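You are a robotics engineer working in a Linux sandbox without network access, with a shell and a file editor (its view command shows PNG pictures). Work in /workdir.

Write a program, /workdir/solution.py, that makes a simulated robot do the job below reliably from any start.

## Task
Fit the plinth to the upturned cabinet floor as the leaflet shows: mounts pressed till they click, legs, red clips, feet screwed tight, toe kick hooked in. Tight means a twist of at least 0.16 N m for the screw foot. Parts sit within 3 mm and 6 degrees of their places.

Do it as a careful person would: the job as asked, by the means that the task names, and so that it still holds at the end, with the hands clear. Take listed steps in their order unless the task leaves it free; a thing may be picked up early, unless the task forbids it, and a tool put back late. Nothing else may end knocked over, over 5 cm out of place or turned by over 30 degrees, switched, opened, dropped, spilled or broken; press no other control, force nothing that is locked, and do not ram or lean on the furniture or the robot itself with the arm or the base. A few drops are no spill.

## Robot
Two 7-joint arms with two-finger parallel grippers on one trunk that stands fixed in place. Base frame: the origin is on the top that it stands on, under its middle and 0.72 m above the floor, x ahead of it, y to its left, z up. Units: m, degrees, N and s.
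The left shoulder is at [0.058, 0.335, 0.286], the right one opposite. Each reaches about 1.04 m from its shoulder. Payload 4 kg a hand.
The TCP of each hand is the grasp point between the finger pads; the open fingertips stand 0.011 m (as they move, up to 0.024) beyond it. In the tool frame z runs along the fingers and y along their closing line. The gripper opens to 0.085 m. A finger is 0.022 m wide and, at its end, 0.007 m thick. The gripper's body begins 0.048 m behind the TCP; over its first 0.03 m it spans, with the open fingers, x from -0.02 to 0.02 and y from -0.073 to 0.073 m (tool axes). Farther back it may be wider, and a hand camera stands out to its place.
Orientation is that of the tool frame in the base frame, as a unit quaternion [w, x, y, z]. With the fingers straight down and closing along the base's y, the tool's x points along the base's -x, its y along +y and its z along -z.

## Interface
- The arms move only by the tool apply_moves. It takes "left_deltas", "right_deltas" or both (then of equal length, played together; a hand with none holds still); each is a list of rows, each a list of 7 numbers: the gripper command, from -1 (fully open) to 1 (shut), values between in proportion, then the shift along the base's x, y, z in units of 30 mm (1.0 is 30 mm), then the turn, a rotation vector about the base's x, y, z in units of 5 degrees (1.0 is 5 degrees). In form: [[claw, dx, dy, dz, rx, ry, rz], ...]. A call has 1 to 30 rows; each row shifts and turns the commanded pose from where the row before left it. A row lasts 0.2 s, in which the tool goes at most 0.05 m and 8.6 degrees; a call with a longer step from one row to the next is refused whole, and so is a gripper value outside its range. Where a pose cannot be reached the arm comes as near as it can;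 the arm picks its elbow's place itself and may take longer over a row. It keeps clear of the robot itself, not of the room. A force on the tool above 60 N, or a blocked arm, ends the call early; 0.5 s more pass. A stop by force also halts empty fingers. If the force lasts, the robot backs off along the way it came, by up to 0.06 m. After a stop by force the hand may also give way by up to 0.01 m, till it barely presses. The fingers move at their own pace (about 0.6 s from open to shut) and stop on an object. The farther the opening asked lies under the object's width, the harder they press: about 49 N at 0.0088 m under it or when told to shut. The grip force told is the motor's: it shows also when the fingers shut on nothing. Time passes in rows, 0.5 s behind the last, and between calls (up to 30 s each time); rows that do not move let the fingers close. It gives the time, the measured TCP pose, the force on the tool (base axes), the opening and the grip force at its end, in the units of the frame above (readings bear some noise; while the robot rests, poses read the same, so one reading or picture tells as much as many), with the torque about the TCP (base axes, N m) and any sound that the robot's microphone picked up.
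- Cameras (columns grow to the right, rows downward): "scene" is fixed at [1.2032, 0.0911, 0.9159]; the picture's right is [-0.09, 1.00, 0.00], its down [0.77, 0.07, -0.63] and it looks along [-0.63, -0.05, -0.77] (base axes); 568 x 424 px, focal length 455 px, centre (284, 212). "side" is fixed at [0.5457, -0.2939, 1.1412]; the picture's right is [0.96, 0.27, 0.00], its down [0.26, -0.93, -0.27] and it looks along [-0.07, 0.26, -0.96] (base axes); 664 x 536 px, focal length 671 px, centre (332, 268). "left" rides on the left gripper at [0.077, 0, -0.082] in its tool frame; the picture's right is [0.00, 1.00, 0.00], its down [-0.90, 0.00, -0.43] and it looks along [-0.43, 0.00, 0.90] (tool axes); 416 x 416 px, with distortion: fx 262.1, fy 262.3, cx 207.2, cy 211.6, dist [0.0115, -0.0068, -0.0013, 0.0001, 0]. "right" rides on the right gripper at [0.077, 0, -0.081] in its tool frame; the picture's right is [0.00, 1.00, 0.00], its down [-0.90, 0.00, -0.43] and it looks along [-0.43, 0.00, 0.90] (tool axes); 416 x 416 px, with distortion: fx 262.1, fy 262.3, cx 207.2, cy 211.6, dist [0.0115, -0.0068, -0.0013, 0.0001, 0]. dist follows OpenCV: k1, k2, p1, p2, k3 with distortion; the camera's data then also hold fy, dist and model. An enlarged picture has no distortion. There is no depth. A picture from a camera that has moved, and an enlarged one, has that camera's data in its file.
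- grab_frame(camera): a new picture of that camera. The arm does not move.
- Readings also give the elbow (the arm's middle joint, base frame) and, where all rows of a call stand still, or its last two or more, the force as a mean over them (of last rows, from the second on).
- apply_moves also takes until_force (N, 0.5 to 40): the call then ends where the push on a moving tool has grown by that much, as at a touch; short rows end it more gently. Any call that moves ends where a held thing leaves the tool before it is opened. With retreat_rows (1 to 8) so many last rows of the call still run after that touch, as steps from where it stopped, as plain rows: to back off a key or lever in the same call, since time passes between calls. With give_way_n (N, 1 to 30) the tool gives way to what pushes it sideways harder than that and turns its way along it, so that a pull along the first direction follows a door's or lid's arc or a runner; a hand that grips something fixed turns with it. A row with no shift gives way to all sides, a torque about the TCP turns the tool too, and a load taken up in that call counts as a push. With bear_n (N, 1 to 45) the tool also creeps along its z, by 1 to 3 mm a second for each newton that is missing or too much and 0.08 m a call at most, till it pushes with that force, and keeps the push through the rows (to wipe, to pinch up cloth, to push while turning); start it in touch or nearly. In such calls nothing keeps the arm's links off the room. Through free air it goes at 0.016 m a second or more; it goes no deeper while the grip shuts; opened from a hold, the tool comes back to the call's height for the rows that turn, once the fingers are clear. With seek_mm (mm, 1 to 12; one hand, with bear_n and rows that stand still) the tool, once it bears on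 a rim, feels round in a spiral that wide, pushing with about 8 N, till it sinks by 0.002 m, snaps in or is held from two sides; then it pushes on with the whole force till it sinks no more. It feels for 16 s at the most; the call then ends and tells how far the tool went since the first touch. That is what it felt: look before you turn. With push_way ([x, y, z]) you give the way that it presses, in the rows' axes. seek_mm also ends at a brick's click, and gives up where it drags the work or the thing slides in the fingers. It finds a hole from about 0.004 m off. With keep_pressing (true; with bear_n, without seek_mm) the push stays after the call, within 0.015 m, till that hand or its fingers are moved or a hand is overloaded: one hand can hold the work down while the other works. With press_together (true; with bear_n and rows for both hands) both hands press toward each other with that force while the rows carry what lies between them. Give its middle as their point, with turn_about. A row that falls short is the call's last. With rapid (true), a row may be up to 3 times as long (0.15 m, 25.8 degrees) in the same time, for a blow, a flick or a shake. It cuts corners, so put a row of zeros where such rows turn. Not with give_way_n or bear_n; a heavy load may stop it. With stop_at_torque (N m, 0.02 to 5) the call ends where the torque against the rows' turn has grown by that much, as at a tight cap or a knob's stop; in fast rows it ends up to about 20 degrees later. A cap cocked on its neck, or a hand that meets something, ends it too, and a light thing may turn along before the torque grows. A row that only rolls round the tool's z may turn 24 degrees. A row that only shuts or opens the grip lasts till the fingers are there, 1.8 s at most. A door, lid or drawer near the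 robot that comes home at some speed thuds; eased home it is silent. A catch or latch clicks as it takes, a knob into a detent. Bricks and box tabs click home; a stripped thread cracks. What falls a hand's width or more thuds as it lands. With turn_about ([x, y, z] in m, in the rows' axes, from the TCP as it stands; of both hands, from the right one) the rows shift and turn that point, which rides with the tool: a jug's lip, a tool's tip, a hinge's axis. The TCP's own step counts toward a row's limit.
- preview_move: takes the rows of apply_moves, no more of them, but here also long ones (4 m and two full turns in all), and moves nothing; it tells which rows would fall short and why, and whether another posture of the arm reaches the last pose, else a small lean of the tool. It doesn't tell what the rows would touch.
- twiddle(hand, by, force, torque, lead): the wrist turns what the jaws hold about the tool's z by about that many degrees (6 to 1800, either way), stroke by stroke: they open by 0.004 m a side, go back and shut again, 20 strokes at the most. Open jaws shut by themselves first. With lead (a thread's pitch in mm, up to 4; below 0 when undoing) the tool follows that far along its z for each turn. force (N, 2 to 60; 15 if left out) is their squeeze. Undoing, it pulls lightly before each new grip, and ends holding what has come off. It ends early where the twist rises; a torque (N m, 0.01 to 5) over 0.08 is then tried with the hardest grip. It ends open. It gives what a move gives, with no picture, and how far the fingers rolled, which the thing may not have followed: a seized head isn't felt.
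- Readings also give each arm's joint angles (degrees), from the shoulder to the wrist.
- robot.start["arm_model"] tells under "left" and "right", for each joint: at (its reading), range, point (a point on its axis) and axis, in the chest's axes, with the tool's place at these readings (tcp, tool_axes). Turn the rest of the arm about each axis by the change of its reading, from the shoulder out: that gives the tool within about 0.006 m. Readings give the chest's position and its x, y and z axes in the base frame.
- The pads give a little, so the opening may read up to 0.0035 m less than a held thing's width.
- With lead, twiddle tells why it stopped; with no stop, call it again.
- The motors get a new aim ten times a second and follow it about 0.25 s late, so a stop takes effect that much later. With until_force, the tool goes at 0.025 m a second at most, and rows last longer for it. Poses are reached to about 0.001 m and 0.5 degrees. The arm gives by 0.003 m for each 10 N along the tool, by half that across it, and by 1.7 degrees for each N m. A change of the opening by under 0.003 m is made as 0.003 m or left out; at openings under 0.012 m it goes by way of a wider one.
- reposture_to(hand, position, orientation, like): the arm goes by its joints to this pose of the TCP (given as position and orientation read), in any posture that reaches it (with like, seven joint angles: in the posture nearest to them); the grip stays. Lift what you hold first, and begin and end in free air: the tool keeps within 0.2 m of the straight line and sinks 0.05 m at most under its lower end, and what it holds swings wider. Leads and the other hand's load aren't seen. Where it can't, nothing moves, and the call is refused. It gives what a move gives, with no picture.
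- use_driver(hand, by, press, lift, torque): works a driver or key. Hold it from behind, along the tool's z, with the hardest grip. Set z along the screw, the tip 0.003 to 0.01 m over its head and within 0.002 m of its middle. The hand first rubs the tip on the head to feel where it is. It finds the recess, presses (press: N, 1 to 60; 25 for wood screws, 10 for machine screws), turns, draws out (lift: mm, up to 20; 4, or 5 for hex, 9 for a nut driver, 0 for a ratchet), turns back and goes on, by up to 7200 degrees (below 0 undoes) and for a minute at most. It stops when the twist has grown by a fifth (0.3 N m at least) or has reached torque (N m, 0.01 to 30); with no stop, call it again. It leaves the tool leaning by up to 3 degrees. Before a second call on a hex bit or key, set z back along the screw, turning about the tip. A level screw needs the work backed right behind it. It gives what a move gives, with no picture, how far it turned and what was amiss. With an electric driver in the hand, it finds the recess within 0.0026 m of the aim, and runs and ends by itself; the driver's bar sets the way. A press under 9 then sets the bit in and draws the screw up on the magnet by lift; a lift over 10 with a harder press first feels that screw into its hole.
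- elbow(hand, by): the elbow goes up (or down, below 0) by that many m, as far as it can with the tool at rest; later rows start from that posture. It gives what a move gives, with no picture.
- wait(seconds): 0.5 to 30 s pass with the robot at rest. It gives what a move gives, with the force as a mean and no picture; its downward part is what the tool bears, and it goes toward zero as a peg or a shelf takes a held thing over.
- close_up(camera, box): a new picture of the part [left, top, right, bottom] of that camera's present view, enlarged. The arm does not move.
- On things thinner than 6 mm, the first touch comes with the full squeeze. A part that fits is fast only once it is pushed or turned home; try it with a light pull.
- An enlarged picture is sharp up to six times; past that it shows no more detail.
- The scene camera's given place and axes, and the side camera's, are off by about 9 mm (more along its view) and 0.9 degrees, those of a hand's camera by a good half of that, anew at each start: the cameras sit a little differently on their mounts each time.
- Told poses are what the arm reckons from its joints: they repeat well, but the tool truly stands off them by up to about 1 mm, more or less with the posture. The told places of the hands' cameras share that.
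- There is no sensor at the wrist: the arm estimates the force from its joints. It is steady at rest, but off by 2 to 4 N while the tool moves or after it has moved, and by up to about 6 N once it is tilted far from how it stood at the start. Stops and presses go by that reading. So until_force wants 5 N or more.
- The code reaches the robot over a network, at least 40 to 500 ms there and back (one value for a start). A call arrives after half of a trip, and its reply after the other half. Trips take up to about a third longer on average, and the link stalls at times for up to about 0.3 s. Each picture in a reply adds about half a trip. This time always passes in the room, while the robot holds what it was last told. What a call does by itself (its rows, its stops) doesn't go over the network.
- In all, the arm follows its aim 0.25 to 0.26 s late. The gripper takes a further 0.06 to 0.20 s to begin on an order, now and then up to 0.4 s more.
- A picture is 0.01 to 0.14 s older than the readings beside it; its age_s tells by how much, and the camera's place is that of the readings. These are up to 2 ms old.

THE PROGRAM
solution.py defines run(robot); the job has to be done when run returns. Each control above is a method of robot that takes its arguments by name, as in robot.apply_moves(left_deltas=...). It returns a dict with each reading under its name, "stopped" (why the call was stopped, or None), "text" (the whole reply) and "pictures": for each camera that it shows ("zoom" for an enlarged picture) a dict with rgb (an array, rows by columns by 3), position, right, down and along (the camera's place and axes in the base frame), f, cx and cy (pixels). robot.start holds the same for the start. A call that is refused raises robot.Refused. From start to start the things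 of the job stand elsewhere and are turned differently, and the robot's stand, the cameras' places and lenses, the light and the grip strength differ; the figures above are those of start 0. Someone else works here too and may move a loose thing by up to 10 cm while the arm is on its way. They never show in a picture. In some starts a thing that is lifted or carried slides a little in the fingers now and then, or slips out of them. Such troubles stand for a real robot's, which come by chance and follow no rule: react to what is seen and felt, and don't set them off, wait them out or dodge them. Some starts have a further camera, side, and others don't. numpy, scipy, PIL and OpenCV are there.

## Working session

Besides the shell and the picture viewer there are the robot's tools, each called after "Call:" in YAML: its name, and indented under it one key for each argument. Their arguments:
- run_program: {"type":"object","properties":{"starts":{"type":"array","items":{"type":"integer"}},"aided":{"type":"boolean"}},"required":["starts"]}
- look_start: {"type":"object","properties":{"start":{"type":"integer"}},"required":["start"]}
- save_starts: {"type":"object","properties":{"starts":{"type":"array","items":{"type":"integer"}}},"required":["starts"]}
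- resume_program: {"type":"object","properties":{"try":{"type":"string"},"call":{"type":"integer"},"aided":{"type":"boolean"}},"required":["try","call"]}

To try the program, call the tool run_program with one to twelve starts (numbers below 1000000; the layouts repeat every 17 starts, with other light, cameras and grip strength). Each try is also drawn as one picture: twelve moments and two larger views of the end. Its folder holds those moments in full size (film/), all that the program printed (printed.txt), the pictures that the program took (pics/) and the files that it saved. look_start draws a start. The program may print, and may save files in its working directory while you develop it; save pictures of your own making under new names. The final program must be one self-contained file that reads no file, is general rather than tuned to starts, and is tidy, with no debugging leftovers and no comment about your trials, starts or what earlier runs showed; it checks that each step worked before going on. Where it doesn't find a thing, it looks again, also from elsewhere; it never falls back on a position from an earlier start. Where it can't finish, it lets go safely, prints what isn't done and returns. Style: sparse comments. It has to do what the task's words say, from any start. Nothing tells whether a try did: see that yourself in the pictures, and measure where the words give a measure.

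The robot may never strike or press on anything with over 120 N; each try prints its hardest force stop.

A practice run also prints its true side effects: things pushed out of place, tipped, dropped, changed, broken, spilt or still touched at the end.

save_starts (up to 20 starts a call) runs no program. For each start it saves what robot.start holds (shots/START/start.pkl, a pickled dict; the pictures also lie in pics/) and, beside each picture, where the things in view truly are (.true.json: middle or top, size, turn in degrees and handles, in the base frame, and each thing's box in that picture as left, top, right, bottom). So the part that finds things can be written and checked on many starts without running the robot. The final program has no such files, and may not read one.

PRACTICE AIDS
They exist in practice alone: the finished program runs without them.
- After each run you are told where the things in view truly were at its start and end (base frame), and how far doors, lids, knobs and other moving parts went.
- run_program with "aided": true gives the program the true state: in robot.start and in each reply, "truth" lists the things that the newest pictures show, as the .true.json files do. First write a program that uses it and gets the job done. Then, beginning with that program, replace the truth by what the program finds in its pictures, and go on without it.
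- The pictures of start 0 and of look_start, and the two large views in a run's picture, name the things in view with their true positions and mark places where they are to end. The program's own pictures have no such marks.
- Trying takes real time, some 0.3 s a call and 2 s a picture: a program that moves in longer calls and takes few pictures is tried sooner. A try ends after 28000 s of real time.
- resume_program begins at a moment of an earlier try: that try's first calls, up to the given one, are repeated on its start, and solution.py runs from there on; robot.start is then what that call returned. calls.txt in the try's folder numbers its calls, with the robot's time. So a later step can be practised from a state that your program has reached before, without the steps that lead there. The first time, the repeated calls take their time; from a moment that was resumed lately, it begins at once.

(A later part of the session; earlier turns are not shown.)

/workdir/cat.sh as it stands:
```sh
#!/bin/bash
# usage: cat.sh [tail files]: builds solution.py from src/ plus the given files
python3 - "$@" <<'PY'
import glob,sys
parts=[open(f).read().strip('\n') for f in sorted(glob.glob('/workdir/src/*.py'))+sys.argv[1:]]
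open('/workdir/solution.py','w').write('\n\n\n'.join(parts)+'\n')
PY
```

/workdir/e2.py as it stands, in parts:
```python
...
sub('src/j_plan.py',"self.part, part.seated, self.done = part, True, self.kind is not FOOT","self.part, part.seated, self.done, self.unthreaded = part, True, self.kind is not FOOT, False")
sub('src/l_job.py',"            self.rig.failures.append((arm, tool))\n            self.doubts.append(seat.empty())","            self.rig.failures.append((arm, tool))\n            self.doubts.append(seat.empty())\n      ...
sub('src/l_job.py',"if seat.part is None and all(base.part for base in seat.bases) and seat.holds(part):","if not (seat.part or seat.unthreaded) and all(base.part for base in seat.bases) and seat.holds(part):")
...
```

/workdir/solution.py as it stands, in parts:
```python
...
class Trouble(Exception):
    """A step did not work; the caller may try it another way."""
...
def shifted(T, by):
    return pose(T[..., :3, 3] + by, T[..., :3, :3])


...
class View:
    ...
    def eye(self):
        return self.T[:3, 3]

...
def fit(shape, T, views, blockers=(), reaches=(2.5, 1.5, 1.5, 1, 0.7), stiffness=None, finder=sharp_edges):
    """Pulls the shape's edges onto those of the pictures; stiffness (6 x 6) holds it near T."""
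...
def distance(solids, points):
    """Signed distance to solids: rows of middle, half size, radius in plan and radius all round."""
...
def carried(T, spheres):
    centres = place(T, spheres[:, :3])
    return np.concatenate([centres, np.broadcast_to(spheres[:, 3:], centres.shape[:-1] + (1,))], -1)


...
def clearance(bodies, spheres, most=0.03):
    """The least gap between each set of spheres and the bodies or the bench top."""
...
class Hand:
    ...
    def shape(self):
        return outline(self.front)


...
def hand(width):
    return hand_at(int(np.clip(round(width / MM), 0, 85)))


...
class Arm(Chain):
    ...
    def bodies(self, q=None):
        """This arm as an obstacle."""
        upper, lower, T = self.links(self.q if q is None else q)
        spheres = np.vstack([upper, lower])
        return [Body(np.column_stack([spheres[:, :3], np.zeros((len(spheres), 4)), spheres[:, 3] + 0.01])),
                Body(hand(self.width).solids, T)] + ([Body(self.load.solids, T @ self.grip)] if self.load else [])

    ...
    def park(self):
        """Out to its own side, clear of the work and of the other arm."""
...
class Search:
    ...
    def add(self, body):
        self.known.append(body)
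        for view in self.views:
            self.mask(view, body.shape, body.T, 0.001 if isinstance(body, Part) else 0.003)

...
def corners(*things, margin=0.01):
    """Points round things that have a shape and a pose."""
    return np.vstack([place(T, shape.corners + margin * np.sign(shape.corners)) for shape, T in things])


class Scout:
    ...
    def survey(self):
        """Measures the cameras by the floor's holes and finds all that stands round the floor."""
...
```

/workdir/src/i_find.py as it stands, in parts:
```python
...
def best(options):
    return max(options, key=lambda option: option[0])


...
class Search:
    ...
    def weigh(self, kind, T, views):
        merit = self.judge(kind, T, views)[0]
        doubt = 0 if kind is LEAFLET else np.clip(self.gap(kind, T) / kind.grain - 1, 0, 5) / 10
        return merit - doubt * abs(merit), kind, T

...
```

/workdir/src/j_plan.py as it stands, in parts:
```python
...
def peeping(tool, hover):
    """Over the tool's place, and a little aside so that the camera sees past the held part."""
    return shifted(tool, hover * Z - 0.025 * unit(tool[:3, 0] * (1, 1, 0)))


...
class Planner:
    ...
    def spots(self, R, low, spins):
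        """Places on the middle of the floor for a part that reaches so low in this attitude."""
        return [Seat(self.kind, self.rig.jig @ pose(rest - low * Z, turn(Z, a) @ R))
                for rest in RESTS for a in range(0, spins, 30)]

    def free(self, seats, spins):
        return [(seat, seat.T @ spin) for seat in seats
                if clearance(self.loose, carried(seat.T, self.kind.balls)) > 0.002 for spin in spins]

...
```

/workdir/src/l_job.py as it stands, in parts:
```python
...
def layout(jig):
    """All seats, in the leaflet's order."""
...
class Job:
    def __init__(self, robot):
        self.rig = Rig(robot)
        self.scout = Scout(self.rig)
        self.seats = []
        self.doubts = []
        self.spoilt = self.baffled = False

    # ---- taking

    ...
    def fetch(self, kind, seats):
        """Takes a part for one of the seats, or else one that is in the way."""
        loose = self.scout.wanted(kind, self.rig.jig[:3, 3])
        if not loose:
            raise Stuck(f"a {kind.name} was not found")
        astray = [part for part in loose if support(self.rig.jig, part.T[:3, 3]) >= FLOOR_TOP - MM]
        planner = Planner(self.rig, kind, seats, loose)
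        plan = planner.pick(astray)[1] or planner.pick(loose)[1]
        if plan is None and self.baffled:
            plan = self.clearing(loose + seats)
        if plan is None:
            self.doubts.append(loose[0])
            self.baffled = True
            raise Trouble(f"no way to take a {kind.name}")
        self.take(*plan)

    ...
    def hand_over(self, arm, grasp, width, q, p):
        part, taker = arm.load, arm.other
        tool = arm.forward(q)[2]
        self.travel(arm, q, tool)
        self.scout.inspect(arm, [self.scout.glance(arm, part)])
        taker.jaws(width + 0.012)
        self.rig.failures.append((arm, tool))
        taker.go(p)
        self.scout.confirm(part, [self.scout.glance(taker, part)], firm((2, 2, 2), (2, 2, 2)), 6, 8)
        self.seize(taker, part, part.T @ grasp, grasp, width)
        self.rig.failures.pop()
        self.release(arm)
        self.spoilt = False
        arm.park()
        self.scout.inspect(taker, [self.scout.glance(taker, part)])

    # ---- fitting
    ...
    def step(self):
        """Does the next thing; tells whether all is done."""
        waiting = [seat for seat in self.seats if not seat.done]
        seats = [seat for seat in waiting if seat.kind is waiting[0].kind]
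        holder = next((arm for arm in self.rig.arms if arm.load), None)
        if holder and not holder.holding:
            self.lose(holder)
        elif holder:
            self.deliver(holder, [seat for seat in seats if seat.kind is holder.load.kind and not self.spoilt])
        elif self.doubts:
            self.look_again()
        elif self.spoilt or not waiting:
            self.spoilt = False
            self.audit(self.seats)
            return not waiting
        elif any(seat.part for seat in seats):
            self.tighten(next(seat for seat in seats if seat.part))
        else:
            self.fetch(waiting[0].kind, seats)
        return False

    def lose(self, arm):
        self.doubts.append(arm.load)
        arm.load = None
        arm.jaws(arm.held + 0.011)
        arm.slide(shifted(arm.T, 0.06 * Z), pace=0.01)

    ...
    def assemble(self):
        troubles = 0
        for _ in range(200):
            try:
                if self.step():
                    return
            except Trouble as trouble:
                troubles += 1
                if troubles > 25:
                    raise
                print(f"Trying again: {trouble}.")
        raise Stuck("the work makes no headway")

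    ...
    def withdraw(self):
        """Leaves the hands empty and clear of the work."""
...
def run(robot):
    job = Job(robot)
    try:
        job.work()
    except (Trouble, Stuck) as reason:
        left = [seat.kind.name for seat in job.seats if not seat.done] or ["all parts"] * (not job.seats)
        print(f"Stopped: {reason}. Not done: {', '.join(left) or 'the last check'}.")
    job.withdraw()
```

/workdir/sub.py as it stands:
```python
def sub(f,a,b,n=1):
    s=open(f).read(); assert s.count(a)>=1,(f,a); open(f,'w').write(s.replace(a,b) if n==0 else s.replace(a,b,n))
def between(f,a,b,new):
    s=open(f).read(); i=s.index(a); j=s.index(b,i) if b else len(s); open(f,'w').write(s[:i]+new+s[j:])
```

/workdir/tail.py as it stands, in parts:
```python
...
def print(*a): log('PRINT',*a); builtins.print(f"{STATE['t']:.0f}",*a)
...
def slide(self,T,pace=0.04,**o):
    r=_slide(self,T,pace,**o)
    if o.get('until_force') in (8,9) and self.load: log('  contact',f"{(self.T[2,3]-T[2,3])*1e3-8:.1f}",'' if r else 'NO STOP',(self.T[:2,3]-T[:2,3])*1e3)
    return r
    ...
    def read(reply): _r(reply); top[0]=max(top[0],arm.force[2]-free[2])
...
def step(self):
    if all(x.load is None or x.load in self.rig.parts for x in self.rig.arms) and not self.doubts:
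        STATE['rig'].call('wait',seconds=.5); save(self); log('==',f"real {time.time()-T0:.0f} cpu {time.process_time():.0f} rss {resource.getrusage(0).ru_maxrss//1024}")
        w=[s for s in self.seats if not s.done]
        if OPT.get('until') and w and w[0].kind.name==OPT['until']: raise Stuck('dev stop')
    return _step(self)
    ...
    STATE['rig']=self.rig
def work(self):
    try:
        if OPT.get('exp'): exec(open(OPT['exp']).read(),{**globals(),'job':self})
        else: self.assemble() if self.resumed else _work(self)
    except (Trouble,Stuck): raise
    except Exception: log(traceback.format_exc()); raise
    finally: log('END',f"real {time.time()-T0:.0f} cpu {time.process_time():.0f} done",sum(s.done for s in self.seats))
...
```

View /workdir/v/a.png

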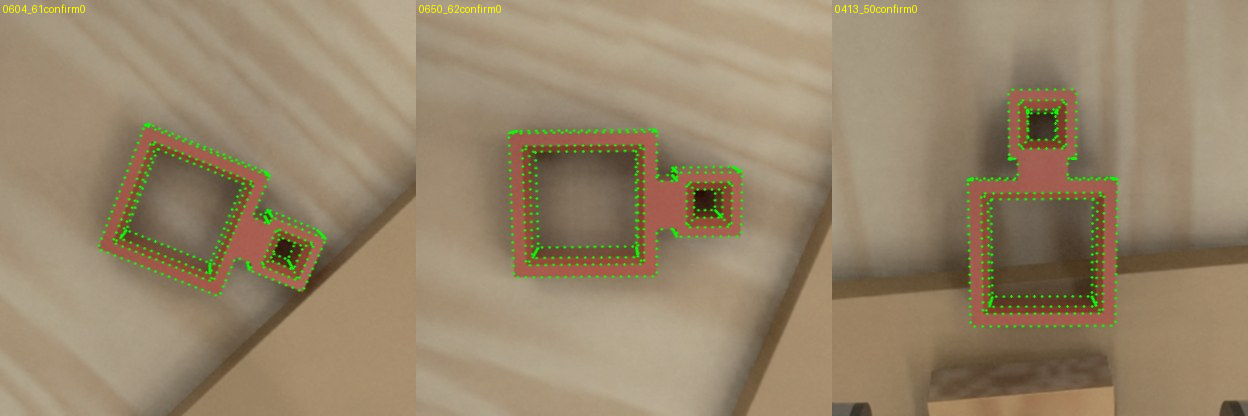

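```bash
cd /workdir && cp -r src src_bak6 && python3 - <<'E'
from sub import *
f='src/l_job.py'
sub(f,"        self.spoilt = self.baffled = False\n\n    # ---- taking","        self.spoilt = False\n        self.baffled = 0\n\n    # ---- taking")
sub(f,"        self.spoilt = self.baffled = False\n","        self.spoilt, self.baffled = False, 0\n")
sub(f,"""            self.baffled = True
            raise Trouble(f"no way to take a {kind.name}")""","""            self.baffled += 1
            raise (Trouble if self.baffled < 4 else Stuck)(f"no way to take a {kind.name}")""")
sub(f,"""        if holder and not holder.holding:
            self.lose(holder)""","""        if not self.seats:
            self.begin()
        elif holder and not holder.holding:
            self.lose(holder)""")
between(f,"    def work(self):","        troubles = 0","""    def begin(self):
        for arm in self.rig.arms:
            arm.slide(shifted(arm.T, max(0, 0.38 - arm.T[2, 3]) * Z))
        for arm in self.rig.arms:
            arm.park()
        self.scout.survey()
        self.seats = layout(self.rig.jig)

    def work(self):
""")
sub(f,"""Not done: {', '.join(left) or 'the last check'}.")
    job.withdraw()""","""Not done: {', '.join(left) or 'the last check'}.")
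    finally:
        job.withdraw()""")
sub('tail.py',"else: self.assemble() if self.resumed else _work(self)","else: _work(self)")
sub('tail.py',"    if all(x.load is None or","    if self.seats and all(x.load is None or")
E
./cat.sh; awk 'length>120{print FILENAME":"FNR": "$0}' src/*.py; python3 - <<'E'
import ast,re,collections
s=open('/workdir/solution.py').read(); t=ast.parse(s)
names=collections.Counter(re.findall(r'[A-Za-z_]\w*',s))
for n in ast.walk(t):
    if isinstance(n,(ast.FunctionDef,ast.ClassDef)) and names[n.name]<2: print('unused def',n.name)
    if isinstance(n,ast.FunctionDef):
        st={x.id for x in ast.walk(n) if isinstance(x,ast.Name) and isinstance(x.ctx,ast.Store)}|{a.arg for a in n.args.args}
        ld={x.id for x in ast.walk(n) if isinstance(x,ast.Name) and isinstance(x.ctx,ast.Load)}
        u=st-ld-{'_','self'}
        if u: print(n.name,'unused',u)
at=collections.defaultdict(set)
for n in ast.walk(t):
    if isinstance(n,ast.Attribute): at[n.attr].add(type(n.ctx).__name__)
print('attrs never read',[a for a,c in at.items() if c=={'Store'}])
print('consts',[n for n,c in names.items() if n.isupper() and c<2])
E
```

```text
src/f_parts.py:35:                         distance(hand(width + 0.012).front, skin + back * Z).min() > 0.002 for back in (0, 0.012, 0.03)):
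src/i_find.py:187:         return best(self.weigh(kind, fit(kind.shape, T, views, self.blockers, reaches, stiffness), views) for T in starts)
src/j_plan.py:74:         self.rests = self.free(self.spots(np.eye(3), kind.shape.corners[:, 2].min(), 360 // len(kind.turns)), kind.turns)
src/j_plan.py:100:             if np.isinf(narrow) or clearance(self.bodies[arm], carried(peeping(tool, hover), hand(width).balls)) < 0.005:
dark_spots unused {'count'}
unused def run
guesses unused {'row'}
borders unused {'along'}
attrs never read []
consts ['INTER_LINEAR', 'TCP', 'INTER_CUBIC', 'INTER_AREA', 'CC_STAT_AREA', 'DIST_L2']
```

```bash
cd /workdir && ls && wc -l src/*.py solution.py && awk 'length>120{print FILENAME": "FNR": "$0}' src/*.py; grep -n "count" src/h_floor.py; cat cat.sh
```

```text
all7.sh
cal_an.py
cat.sh
clean_020.py
data
dev.py
e1.py
e2.py
e3.py
edit1.py
edit2.py
edit3.py
exp1.py
exp2.py
exp3.py
exp4.py
exp5.py
exp6.py
exp7.py
geo_cal.py
geo_jig.py
geo_parts.py
geo_parts2.py
kin2.py
kin_an.py
lib0.py
mem.log
mont.py
o1.txt
o2.txt
opt.txt
pics
prep.py
runs
sh.py
shots
show.py
solution.py
src
src_bak4
src_bak5
src_bak6
start0
sub.py
t1.py
t10.py
t11.py
t12.py
t13.py
t14.py
t15.py
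t16.py
t17.py
t18.py
t19.py
t2.py
t20.py
t21.py
t22.py
t23.py
t24.py
t25.py
t26.py
t27.py
t28.py
t3.py
t4.py
t5.py
t6.py
t7.py
t8.py
t9.py
tab.py
tail.py
v
x1.py
xraw.py
    77 src/a_base.py
    86 src/b_shape.py
   149 src/c_view.py
    73 src/d_chain.py
   123 src/e_models.py
   102 src/f_parts.py
   404 src/g_arm.py
   105 src/h_floor.py
   250 src/i_find.py
   221 src/j_plan.py
   139 src/k_scout.py
   386 src/l_job.py
  2133 solution.py
  4248 total
src/f_parts.py: 35:                         distance(hand(width + 0.012).front, skin + back * Z).min() > 0.002 for back in (0, 0.012, 0.03)):
src/i_find.py: 187:         return best(self.weigh(kind, fit(kind.shape, T, views, self.blockers, reaches, stiffness), views) for T in starts)
src/j_plan.py: 74:         self.rests = self.free(self.spots(np.eye(3), kind.shape.corners[:, 2].min(), 360 // len(kind.turns)), kind.turns)
src/j_plan.py: 100:             if np.isinf(narrow) or clearance(self.bodies[arm], carried(peeping(tool, hover), hand(width).balls)) < 0.005:
17:    count, _, stats, centres = cv2.connectedComponentsWithStats(((dark > 0.33) & inside).astype(np.uint8))
66:    """Fits the jig's pose and the cameras' mounts to the holes; gives the pose and each view's count."""
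#!/bin/bash
# usage: cat.sh [tail files]: builds solution.py from src/ plus the given files
python3 - "$@" <<'PY'
import glob,sys
parts=[open(f).read().strip('\n') for f in sorted(glob.glob('/workdir/src/*.py'))+sys.argv[1:]]
open('/workdir/solution.py','w').write('\n\n\n'.join(parts)+'\n')
PY
```

```bash
cd /workdir && cat src/l_job.py
```

```text
# ---------------------------------------------------------------- the job

TIGHT = 0.26
PITCH = 1.85


def layout(jig):
    """All seats, in the leaflet's order."""
    def at(corner, z):
        return jig @ pose(corner + z * MM * Z)

    mounts = [Seat(MOUNT, at(corner, 38), 12) for corner in CORNERS]
    legs = [Seat(LEG, at(corner, 78.5), 19, [mount], (0, 0, 18)) for corner, mount in zip(CORNERS, mounts)]
    clips = [Seat(CLIP, at(corner, 64), 51, [leg], (0, 0, 28.5), 55) for corner, leg in zip(CORNERS[:2], legs)]
    feet = [Seat(FOOT, at(corner, 132), 2, [leg], (0, 0, 41.5)) for corner, leg in zip(CORNERS, legs)]
    return mounts + legs + clips + feet + [Seat(KICK, at(-94.25 * MM * Y, 81), 13, clips, (0, -31, 8), 95)]


class Job:
    def __init__(self, robot):
        self.rig = Rig(robot)
        self.scout = Scout(self.rig)
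        self.seats = []
        self.doubts = []
        self.spoilt = False
        self.baffled = 0

    # ---- taking

    def travel(self, arm, q, tool):
        """Goes to a posture on the way to a tool pose, which is shunned if that fails."""
        arm.other.park()
        try:
            arm.go(q)
        except Trouble:
            self.rig.failures.append((arm, tool))
            raise

    def seize(self, arm, part, tool, grasp, width):
        """From in front of the part: comes in, shuts and checks the width."""
        start = arm.T
        arm.slide(backed(tool, np.linalg.norm(tool[:3, 3] - start[:3, 3]) - 0.005))
        arm.slide(tool, pace=0.005, until_force=10)
        if np.linalg.norm(arm.T[:3, 3] - tool[:3, 3]) < 0.003:
            opening = arm.width
            arm.jaws(0)
            if abs(arm.width - width) < 0.004:
                arm.load, arm.held, arm.grip = part, arm.width, inv(grasp)
                return
            arm.jaws(opening)
        arm.slide(start, pace=0.02)
        self.rig.failures.append((arm, tool))
        raise Trouble(f"the {arm.side} hand missed the {part.kind.name}")

    def take(self, part, arm, tool, grasp, width, spare, q):
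        self.travel(arm, q, tool)
        arm.jaws(width + 2 * spare)
        self.doubts.append(part)
        before = part.T
        if not self.scout.confirm(part, [self.scout.glance(arm, part)], AT_REST, 6, 10):
            raise Trouble(f"the {part.kind.name} has moved")
        self.seize(arm, part, part.T @ inv(before) @ tool, grasp, width)
        self.doubts.remove(part)
        self.spoilt, self.baffled = False, 0
        lying = arm.T
        if arm.slide(shifted(arm.T, lift(part) * Z), pace=0.005, until_force=30):
            arm.slide(lying, pace=0.005, until_force=10)
            self.doubts.append(self.release(arm))
            self.rig.failures.append((arm, tool))
            self.adopt(part.kind)
            raise Trouble(f"the {part.kind.name} is held fast")
        self.scout.inspect(arm, [self.scout.glance(arm, part)])

    def fetch(self, kind, seats):
        """Takes a part for one of the seats, or else one that is in the way."""
        loose = self.scout.wanted(kind, self.rig.jig[:3, 3])
        if not loose:
            raise Stuck(f"a {kind.name} was not found")
        astray = [part for part in loose if support(self.rig.jig, part.T[:3, 3]) >= FLOOR_TOP - MM]
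        planner = Planner(self.rig, kind, seats, loose)
        plan = planner.pick(astray)[1] or planner.pick(loose)[1]
        if plan is None and self.baffled:
            plan = self.clearing(loose + seats)
        if plan is None:
            self.doubts.append(loose[0])
            self.baffled += 1
            raise (Trouble if self.baffled < 4 else Stuck)(f"no way to take a {kind.name}")
        self.take(*plan)

    def clearing(self, things):
        """A plan to take the loose part that lies nearest to the things."""
        others = [part for kind in NEEDED if kind is not things[0].kind for part in self.scout.loose(kind)]
        gaps = [min(np.linalg.norm(part.T[:3, 3] - thing.T[:3, 3]) for thing in things) for part in others]
        plans = (Planner(self.rig, others[k].kind, [], [others[k]]).pick([others[k]])[1]
                 for k in np.argsort(gaps) if gaps[k] < 0.12)
        return next(filter(None, plans), None)

    def release(self, arm):
        part, arm.load = arm.load, None
        arm.jaws(arm.held + 0.011)
        arm.slide(backed(arm.T, 0.02), pace=0.008)
        arm.slide(backed(arm.T, BACK - 0.02), pace=0.02)
        return part

    def hand_over(self, arm, grasp, width, q, p):
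        part, taker = arm.load, arm.other
        tool = arm.forward(q)[2]
        self.travel(arm, q, tool)
        self.scout.inspect(arm, [self.scout.glance(arm, part)])
        taker.jaws(width + 0.012)
        self.rig.failures.append((arm, tool))
        taker.go(p)
        self.scout.confirm(part, [self.scout.glance(taker, part)], firm((2, 2, 2), (2, 2, 2)), 6, 8)
        self.seize(taker, part, part.T @ grasp, grasp, width)
        self.rig.failures.pop()
        self.release(arm)
        self.spoilt = False
        arm.park()
        self.scout.inspect(taker, [self.scout.glance(taker, part)])

    # ---- fitting

    def deliver(self, arm, seats):
        """Brings the held part to a seat if it can, else to a rest or to the other hand."""
        planner = Planner(self.rig, arm.load.kind, seats)
        cost, plan = planner.upright(arm, inv(arm.grip), arm.held)
        if cost > HANDING + 1 and seats:
            other, meeting = planner.meeting(arm)
            if other < cost:
                return self.hand_over(arm, *meeting)
        seat, goal, q = plan or planner.anyhow(arm)[1] or (None,) * 3
        if seat is None:
            raise Stuck(f"no way to set the {arm.load.kind.name} down")
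        tool = goal @ inv(arm.grip)
        self.travel(arm, q, tool)
        self.rig.failures.append((arm, tool))
        if seat in seats:
            self.insert(arm, seat, goal)
        else:
            self.set_down(arm, goal)
        self.rig.failures.pop()

    def set_down(self, arm, goal):
        self.scout.inspect(arm, [self.scout.glance(arm, arm.load)])
        tool = goal @ inv(arm.grip)
        arm.slide(shifted(tool, 0.02 * Z))
        arm.slide(shifted(tool, -0.008 * Z), pace=0.002, until_force=8)
        part = self.release(arm)
        if not self.scout.confirm(part, [self.scout.glance(arm, part)], AT_REST, 6, 10):
            self.doubts.append(part)

    def aim(self, arm, seat, goal, helped):
        """Measures the held part and what takes it in the same pictures; gives the goal as they show it."""
        part, bases = arm.load, [base.part for base in seat.bases]
        spots = np.vstack([corners((part.shape, part.T), *((base.shape, base.T) for base in bases)),
                           place(goal, part.shape.corners)])
        views = [arm.camera.close_up(spots)]
        if helped or not self.scout.inspect(arm, views):
            views.append(self.rig.look(spots, 0.3, views, [arm.other], 1))
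            arm.other.park()
            self.scout.inspect(arm, views)
        if not bases:
            holes = place(self.rig.jig, HOLES)
            misses = [spot - hole for view in views for spot in dark_spots(view, goal[:3, 3], 0.04) for hole in holes
                      if np.linalg.norm(spot - hole) < 0.005]
            return shifted(goal, np.mean(misses, 0) if misses else 0)
        if not all([self.scout.confirm(base, views, SEATED, 5, 6) for base in bases]):
            self.audit(seat.bases)
            arm.other.park()
        seen = np.array([place(base.T, seat.mouth) for base in bases])
        meant = np.array([place(base.kind.nearest(base.T, base.part.T), seat.mouth) for base in seat.bases])
        if len(bases) > 1:
            spin = heading(seen[1] - seen[0]) - heading(meant[1] - meant[0])
        else:
            spin = heading(bases[0].kind.nearest(bases[0].T, seat.T)[:3, 0]) - heading(seat.T[:3, 0])
        return pose(goal[:3, 3] + (seen - meant).mean(0) * (1, 1, 0), turn(Z, wrap(spin)) @ goal[:3, :3])

    def poise(self, arm, seat, goal):
        """Brings the held part to just over its seat, allowing for any slide in the fingers; gives the tool's goal."""
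        for _ in range(3):
            grip, tool = arm.grip, goal @ inv(arm.grip)
            if tilt(tool) > STEEPEST[seat.kind] + 8:
                raise Trouble(f"the {seat.kind.name} has turned in the fingers")
            arm.slide(shifted(tool, max(arm.T[2, 3] - tool[2, 3], seat.depth + 0.01) * Z))
            arm.slide(shifted(tool, (seat.depth + 0.008) * Z), pace=0.005, until_force=10)
            arm.settle()
            self.scout.inspect(arm, [self.scout.glance(arm, arm.load)])
            if seat.kind.near(arm.grip, grip, 1.2, 2):
                break
        arm.grip = grip
        return tool

    def lower(self, arm, seat, goal):
        """Slides the held part into its seat; tells whether it went in."""
        part, tool = arm.load, self.poise(arm, seat, goal)
        free = arm.force
        self.rig.heard.clear()
        arm.slide(shifted(tool, -0.008 * Z), pace=0.002, until_force=9)
        short = part.T[2, 3] - goal[2, 3]
        if short < max(seat.depth - 0.006, 0.003):
            # Once in, a part that binds is pushed on: pulling it back would draw out the part under it.
            if short > 0.003:
                arm.slide(shifted(arm.T, -(short + 0.01) * Z), pace=0.002, until_force=15)
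            if part.kind is not MOUNT or self.press(arm, free):
                return True
        arm.slide(shifted(arm.T, seat.hover * Z), pace=0.005, until_force=30)
        arm.slide(peeping(tool, seat.hover))
        return False

    def insert(self, arm, seat, goal):
        part = arm.load
        if not any(self.lower(arm, seat, self.aim(arm, seat, goal, k > 0 or part.kind is KICK)) for k in range(3)):
            self.spoilt = True
            raise Trouble(f"the {part.kind.name} did not go in")
        if part.kind is FOOT:
            self.catch(arm)
        elif part.kind is KICK:
            arm.slide(shifted(arm.T, (seat.T - part.T)[:3, 3] * (1, 1, 0)), pace=0.001, until_force=8)
        self.release(arm)
        part.T = part.kind.nearest(seat.T, part.T)
        if not self.scout.confirm(part, [self.scout.glance(arm, part)], SEATED, 4, 6) and part.kind is not MOUNT:
            self.doubts.append(part)
            raise Trouble(f"the {part.kind.name} is not seen in its place")
        seat.fill(part)

    def press(self, arm, free):
        """Pushes down, harder and harder; tells whether it clicked."""
        for _ in range(16):
            if "snap" in self.rig.heard or arm.force[2] - free[2] > 50:
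                break
            arm.slide(shifted(arm.aim, -0.004 * Z), pace=0.002)
        arm.slide(arm.T, pace=0.004)
        return "snap" in self.rig.heard

    def catch(self, arm):
        """The first half turn of a foot, without letting go."""
        count = CATCH // 8
        arm.rows([(0, 0, -(PITCH * 8 / 360 + 0.1) / 30, 0, 0, -8 / 5)] * count, arm.aim,
                 turn_about=(arm.load.T[:3, 3] - arm.T[:3, 3]).tolist(), stop_at_torque=0.5)
        arm.aim = arm.T

    def tighten(self, seat):
        part = seat.part
        _, plan = screwing(self.rig, part)
        if plan is None:
            raise Stuck("no way to turn a foot")
        arm, tool, q = plan
        self.travel(arm, q, tool)
        arm.jaws(0.054)
        self.scout.confirm(part, [self.scout.glance(arm, part)], firm((3, 3, 1), (2, 2, 2)), 4, 6)
        tool[:2, 3] = part.T[:2, 3]
        arm.slide(backed(tool, 0.04))
        stopped = arm.slide(tool, pace=0.005, until_force=10)
        for _ in range(0 if stopped else 6):
            stopped = self.rig.call("twiddle", hand=arm.side, by=1080, force=20, torque=TIGHT, lead=PITCH)["stopped"]
            arm.aim = arm.T
            if stopped:
                arm.jaws(0.054)
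            if stopped and ("twist" in stopped or "nothing" in stopped):
                break
        arm.jaws(0.054)
        arm.slide(backed(arm.T), pace=0.02)
        part.T = shifted(seat.T, -SCREWED * Z)
        down = self.scout.confirm(part, [self.scout.glance(arm, part)], firm((3, 3, 3), (2, 2, 2)), 4, 6)
        seat.done = down and "torque asked" in (stopped or "")
        if not seat.done:
            self.rig.failures.append((arm, tool))
            self.doubts.append(seat.empty())
            seat.unthreaded = not down and not stopped
            raise Trouble("the foot is not tight yet")

    # ---- checking

    def adopt(self, *kinds):
        """Takes note of parts that are found in their seats."""
        for seat in self.seats:
            for part in self.scout.loose(seat.kind) if seat.kind in kinds else ():
                if not (seat.part or seat.unthreaded) and all(base.part for base in seat.bases) and seat.holds(part):
                    seat.fill(part)

    def look_again(self):
        part = self.doubts[0]
        if part in self.scout.loose(part.kind):
            self.scout.rescan(part.T[:3, 3], [part])
            self.adopt(LEG, CLIP, FOOT, KICK)
        self.doubts.remove(part)

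    def audit(self, seats):
        """Looks at fitted parts from several sides, and opens the seats of those that are not there."""
        unsure, views = [seat for seat in seats if seat.part and seat.kind is not MOUNT], []
        while unsure and len(views) < 4:
            views.append(self.rig.look(np.array([seat.T[:3, 3] for seat in unsure]), 0.35, views))
            if len(views) > 1:
                unsure = [seat for seat in unsure if not (
                    self.scout.confirm(seat.part, views, SEATED, 6, 8) and seat.holds(seat.part))]
        for seat in unsure[::-1]:
            above = [other for other in self.seats if other.part and seat in other.bases]
            if all(other.kind is CLIP for other in above):
                self.doubts += [one.empty() for one in (seat, *above)]
        if self.doubts:
            raise Trouble(f"a {self.doubts[0].kind.name} is not seen in its place")

    # ---- the whole

    def step(self):
        """Does the next thing; tells whether all is done."""
        waiting = [seat for seat in self.seats if not seat.done]
        seats = [seat for seat in waiting if seat.kind is waiting[0].kind]
        holder = next((arm for arm in self.rig.arms if arm.load), None)
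        if not self.seats:
            self.begin()
        elif holder and not holder.holding:
            self.lose(holder)
        elif holder:
            self.deliver(holder, [seat for seat in seats if seat.kind is holder.load.kind and not self.spoilt])
        elif self.doubts:
            self.look_again()
        elif self.spoilt or not waiting:
            self.spoilt = False
            self.audit(self.seats)
            return not waiting
        elif any(seat.part for seat in seats):
            self.tighten(next(seat for seat in seats if seat.part))
        else:
            self.fetch(waiting[0].kind, seats)
        return False

    def lose(self, arm):
        self.doubts.append(arm.load)
        arm.load = None
        arm.jaws(arm.held + 0.011)
        arm.slide(shifted(arm.T, 0.06 * Z), pace=0.01)

    def begin(self):
        for arm in self.rig.arms:
            arm.slide(shifted(arm.T, max(0, 0.38 - arm.T[2, 3]) * Z))
        for arm in self.rig.arms:
            arm.park()
        self.scout.survey()
        self.seats = layout(self.rig.jig)

    def work(self):
        troubles = 0
        for _ in range(200):
            try:
                if self.step():
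                    return
            except Trouble as trouble:
                troubles += 1
                if troubles > 25:
                    raise
                print(f"Trying again: {trouble}.")
        raise Stuck("the work makes no headway")

    def let_go(self, arm):
        """Sets down what is still held: on a rest if it can, else on whatever is under it."""
        try:
            self.deliver(arm, [])
        except (Trouble, Stuck):
            if arm.holding:
                arm.slide(shifted(arm.T, -arm.T[2, 3] * Z), pace=0.01, until_force=8)
                self.release(arm)

    def withdraw(self):
        """Leaves the hands empty and clear of the work."""
        for arm in self.rig.arms:
            with contextlib.suppress(Trouble):
                if arm.holding:
                    self.let_go(arm)
            arm.load = None
        for arm in self.rig.arms:
            try:
                arm.park()
            except Trouble:
                arm.slide(shifted(arm.T, 0.1 * Z), until_force=15)


def run(robot):
    job = Job(robot)
    try:
        job.work()
    except (Trouble, Stuck) as reason:
        left = [seat.kind.name for seat in job.seats if not seat.done] or ["all parts"] * (not job.seats)
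        print(f"Stopped: {reason}. Not done: {', '.join(left) or 'the last check'}.")
    finally:
        job.withdraw()
```

```bash
cd /workdir && sed -n 20,45p src/f_parts.py; echo ......; sed -n 178,192p src/i_find.py; echo ......; sed -n 62,110p src/j_plan.py; echo ......; sed -n 8,30p src/h_floor.py
```

```text
    def grasps(self):
        """Tool poses in the part's frame, the widths they hold and the cost of a small contact."""
        found = []
        for middle, axis, width in self.sites:
            width, tip = width * MM, fingertip(width * MM)
            pads = np.array(list(itertools.product(
                (-width / 2, width / 2), np.arange(-10, 11, 2) * MM, tip - np.arange(3, 36, 2) * MM)))[:, [1, 0, 2]]
            for pitch, depth in itertools.product(range(0, 360, 15), range(-6, 25, 3)):
                R = turn(axis, pitch) @ np.column_stack([np.cross(Z, axis), axis, -Z])
                T = pose(np.multiply(middle, MM) + R[:, 2] * (depth * MM - tip), R)
                area = 4 * (distance(self.solids, place(T, pads)) < 0.8 * MM).reshape(2, -1).sum(1).min()
                skin = place(inv(T), self.shape.skin[0])
                if area > 30 and distance(hand(width + 0.004).front, skin).min() > 1.6 * MM and all(
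                        distance(hand(width + 0.012).front, skin + back * Z).min() > 0.002 for back in (0, 0.012, 0.03)):
                    found.append((T, width, 200 / area))
        return tuple(np.array(column) for column in zip(*found))

    def nearest(self, T, like):
        """The same pose, given by the one of its equal turns that is most like another."""
        if self.round:
            return pose(T[:3, 3], align(like[:3, 2], T[:3, 2]) @ like[:3, :3])
        return max(T @ self.turns, key=lambda option: np.sum(option[:3, :3] * like[:3, :3]))

    def apart(self, a, b):
......
        for reaches in ((10, 8, 6), (4, 3)):
            if wide:
                level = np.median(support(self.jig, place(T, kind.balls[:, :3]))) if kind is KICK else 0.006
                T = shifted(T, (level - place(T, kind.shape.corners)[:, 2].min()) * Z)
            T = fit(kind.shape, T, views, self.blockers, np.multiply(reaches, scale), stiffness,
                    functools.partial(self.borders, kind.colour))
        up = max((*T[:3, :3].T, *-T[:3, :3].T), key=lambda axis: axis[2])
        starts = [T] + [pose(T[:3, 3], align(up, Z) @ T[:3, :3])] * bool(2 < angle(up, Z) < 20)
        reaches = np.multiply((3, 2, 1.5, 1, 0.7), scale ** 0.7)
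        return best(self.weigh(kind, fit(kind.shape, T, views, self.blockers, reaches, stiffness), views) for T in starts)

    def identify(self, kinds, middle):
        views = self.nearest(kinds[0], middle)
        options = [self.settle(kind, T, self.views if kind is KICK else views)
                   for kind in kinds for T in self.guesses(kind, middle, views)]
......
        cost[k] += arm.postures(tools[k])[1].min(-1)
    return cost


class Planner:
    """Finds ways to bring a part of one kind to an open seat: at once, by a rest, or by the other hand."""

    def __init__(self, rig, kind, seats, moving=()):
        self.rig, self.kind, self.known = rig, kind, {}
        self.bodies = {arm: rig.obstacles(arm, moving) for arm in rig.arms}
        self.loose = [part for part in rig.obstacles(None, moving) if isinstance(part, Part) and not part.seated]
        self.seats = self.free(seats, kind.turns)
        self.rests = self.free(self.spots(np.eye(3), kind.shape.corners[:, 2].min(), 360 // len(kind.turns)), kind.turns)
        self.bounds = np.minimum(*(self.leaning(kind.grasps[0], resting) for resting in (False, True)))

    def spots(self, R, low, spins):
        """Places on the middle of the floor for a part that reaches so low in this attitude."""
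        return [Seat(self.kind, self.rig.jig @ pose(rest - low * Z, turn(Z, a) @ R))
                for rest in RESTS for a in range(0, spins, 30)]

    def free(self, seats, spins):
        return [(seat, seat.T @ spin) for seat in seats
                if clearance(self.loose, carried(seat.T, self.kind.balls)) > 0.002 for spin in spins]

    def leaning(self, tools, resting):
        """The cost of setting a part down with a slanted hand."""
        steepest = 70 if resting else STEEPEST[self.kind]
        return np.where(tilt(tools) < steepest, 2 * (tilt(tools) / max(steepest, 30)) ** 2, np.inf) + RESTING * resting

    def put(self, arm, grasp, width, ways):
        """The cost, then the seat or rest, the part's pose there and the posture over it."""
        resting = ways is not self.seats
        tools = np.reshape([goal @ grasp for _, goal in ways], (-1, 4, 4))
        cost = self.leaning(tools, resting) + self.rig.shunned(arm, tools)

        def weigh(k):
            tool, hover = tools[k], ways[k][0].hover
            narrow = crowding(tool, width, self.bodies[arm], 0.005, hover)
            if np.isinf(narrow) or clearance(self.bodies[arm], carried(peeping(tool, hover), hand(width).balls)) < 0.005:
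                return np.inf, None
            rolls = range(0, CATCH + 1, 30) if self.kind is FOOT and not resting else [0]
            more, q = arm.posture([peeping(tool, hover), backed(tool), *(tool @ pose(R=turn(Z, a)) for a in rolls)],
                                  self.bodies[arm], arm.q)
            return cost[k] + narrow + more, (*ways[k], q)

        return cheapest(reaching(arm, tools, cost), weigh)

    def upright(self, arm, grasp, width):
        """Puts the part on a seat or else on a rest."""
......
def dark_spots(view, middle, reach):
    """Round dark spots of a hole's size in the plane of the floor."""
    steps = np.arange(-reach, reach, MM)
    plane = grid(middle[0] + steps, middle[1] + steps, FLOOR_TOP)
    pixels = view.project(plane)
    grey = view.sample(pixels).mean(2)
    ground = cv2.medianBlur(grey.astype(np.uint8), 21) + 1.0
    dark = 1 - grey / ground
    inside = ((pixels > 4) & (pixels < view.size - 5)).all(-1)
    count, _, stats, centres = cv2.connectedComponentsWithStats(((dark > 0.33) & inside).astype(np.uint8))
    spots = []
    for (_, _, w, h, area), centre in zip(stats[1:], centres[1:]):
        u, v = centre.round().astype(int)
        if 25 < area < 95 and max(w, h) < 14 and area > 0.55 * w * h and 9 < min(u, v) and max(u, v) < len(steps) - 10:
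            patch = np.s_[v - 9:v + 10, u - 9:u + 10]
            radius = np.linalg.norm(plane[patch] - plane[v, u], axis=-1)
            if inside[patch].all() and dark[patch][radius > 0.008].max() < 0.25:
                weight = np.clip(dark[patch] / dark[patch].max() - 0.25, 0, 0.4) * (radius < 0.008)
                spots.append(np.tensordot(weight, plane[patch], 2) / weight.sum())
    return np.reshape(spots, (-1, 3))


def match_holes(spots, near=None, slack=0.0):
```

```bash
cd /workdir && cat sub.py && python3 - <<'EOF'
from sub import sub
import os
def rep(f,a,b):
    s=open(f).read()
    assert s.count(a)==1,(f,a,s.count(a))
    open(f,'w').write(s.replace(a,b))
rep('src/f_parts.py','''                        distance(hand(width + 0.012).front, skin + back * Z).min() > 0.002 for back in (0, 0.012, 0.03)):
''','''                        distance(hand(width + 0.012).front, skin + back * Z).min() > 0.002
                        for back in (0, 0.012, 0.03)):
''')
rep('src/i_find.py','''        return best(self.weigh(kind, fit(kind.shape, T, views, self.blockers, reaches, stiffness), views) for T in starts)
''','''        fits = (fit(kind.shape, T, views, self.blockers, reaches, stiffness) for T in starts)
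        return best(self.weigh(kind, T, views) for T in fits)
''')
rep('src/j_plan.py','''        self.rests = self.free(self.spots(np.eye(3), kind.shape.corners[:, 2].min(), 360 // len(kind.turns)), kind.turns)
''','''        rests = self.spots(np.eye(3), kind.shape.corners[:, 2].min(), 360 // len(kind.turns))
        self.rests = self.free(rests, kind.turns)
''')
rep('src/j_plan.py','''            if np.isinf(narrow) or clearance(self.bodies[arm], carried(peeping(tool, hover), hand(width).balls)) < 0.005:
''','''            hovering = carried(peeping(tool, hover), hand(width).balls)
            if np.isinf(narrow) or clearance(self.bodies[arm], hovering) < 0.005:
''')
rep('src/h_floor.py','    count, _, stats, centres = cv2','    _, _, stats, centres = cv2')
EOF
./cat.sh && python3 -c "import ast;ast.parse(open('solution.py').read())" && awk 'length>120' solution.py | wc -l; python3 -m pyflakes solution.py 2>&1 | head; grep -n "open(\|pickle\|import " solution.py; grep -n "#" solution.py
```

```text
def sub(f,a,b,n=1):
    s=open(f).read(); assert s.count(a)>=1,(f,a); open(f,'w').write(s.replace(a,b) if n==0 else s.replace(a,b,n))
def between(f,a,b,new):
    s=open(f).read(); i=s.index(a); j=s.index(b,i) if b else len(s); open(f,'w').write(s[:i]+new+s[j:])
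0
python3.13: No module named pyflakes
2:import contextlib
3:import functools
4:import heapq
5:import itertools
7:import cv2
8:import numpy as np
9:from scipy.optimize import least_squares
10:from scipy.spatial.transform import Rotation
24:# ---------------------------------------------------------------- geometry
78:# ---------------------------------------------------------------- shapes (mm)
164:# ---------------------------------------------------------------- pictures
315:# ---------------------------------------------------------------- kinematics
390:# ---------------------------------------------------------------- solids (given in mm)
463:# ---------------------------------------------------------------- the gripper
501:# ---------------------------------------------------------------- the jig, from the middle of the floor
515:# ---------------------------------------------------------------- the parts, each upright about its own middle
620:# ---------------------------------------------------------------- cameras and arms
710:    # ---- where the arm has room
819:    # ---- moving
1026:# ---------------------------------------------------------------- the floor, and the cameras measured by it
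1133:# ---------------------------------------------------------------- finding things by their colour and outline
1386:# ---------------------------------------------------------------- choosing grasps
1611:# ---------------------------------------------------------------- keeping track of the parts
1752:# ---------------------------------------------------------------- the job
1779:    # ---- taking
1872:    # ---- fitting
1952:            # Once in, a part that binds is pushed on: pulling it back would draw out the part under it.
2023:    # ---- checking
2054:    # ---- the whole
```

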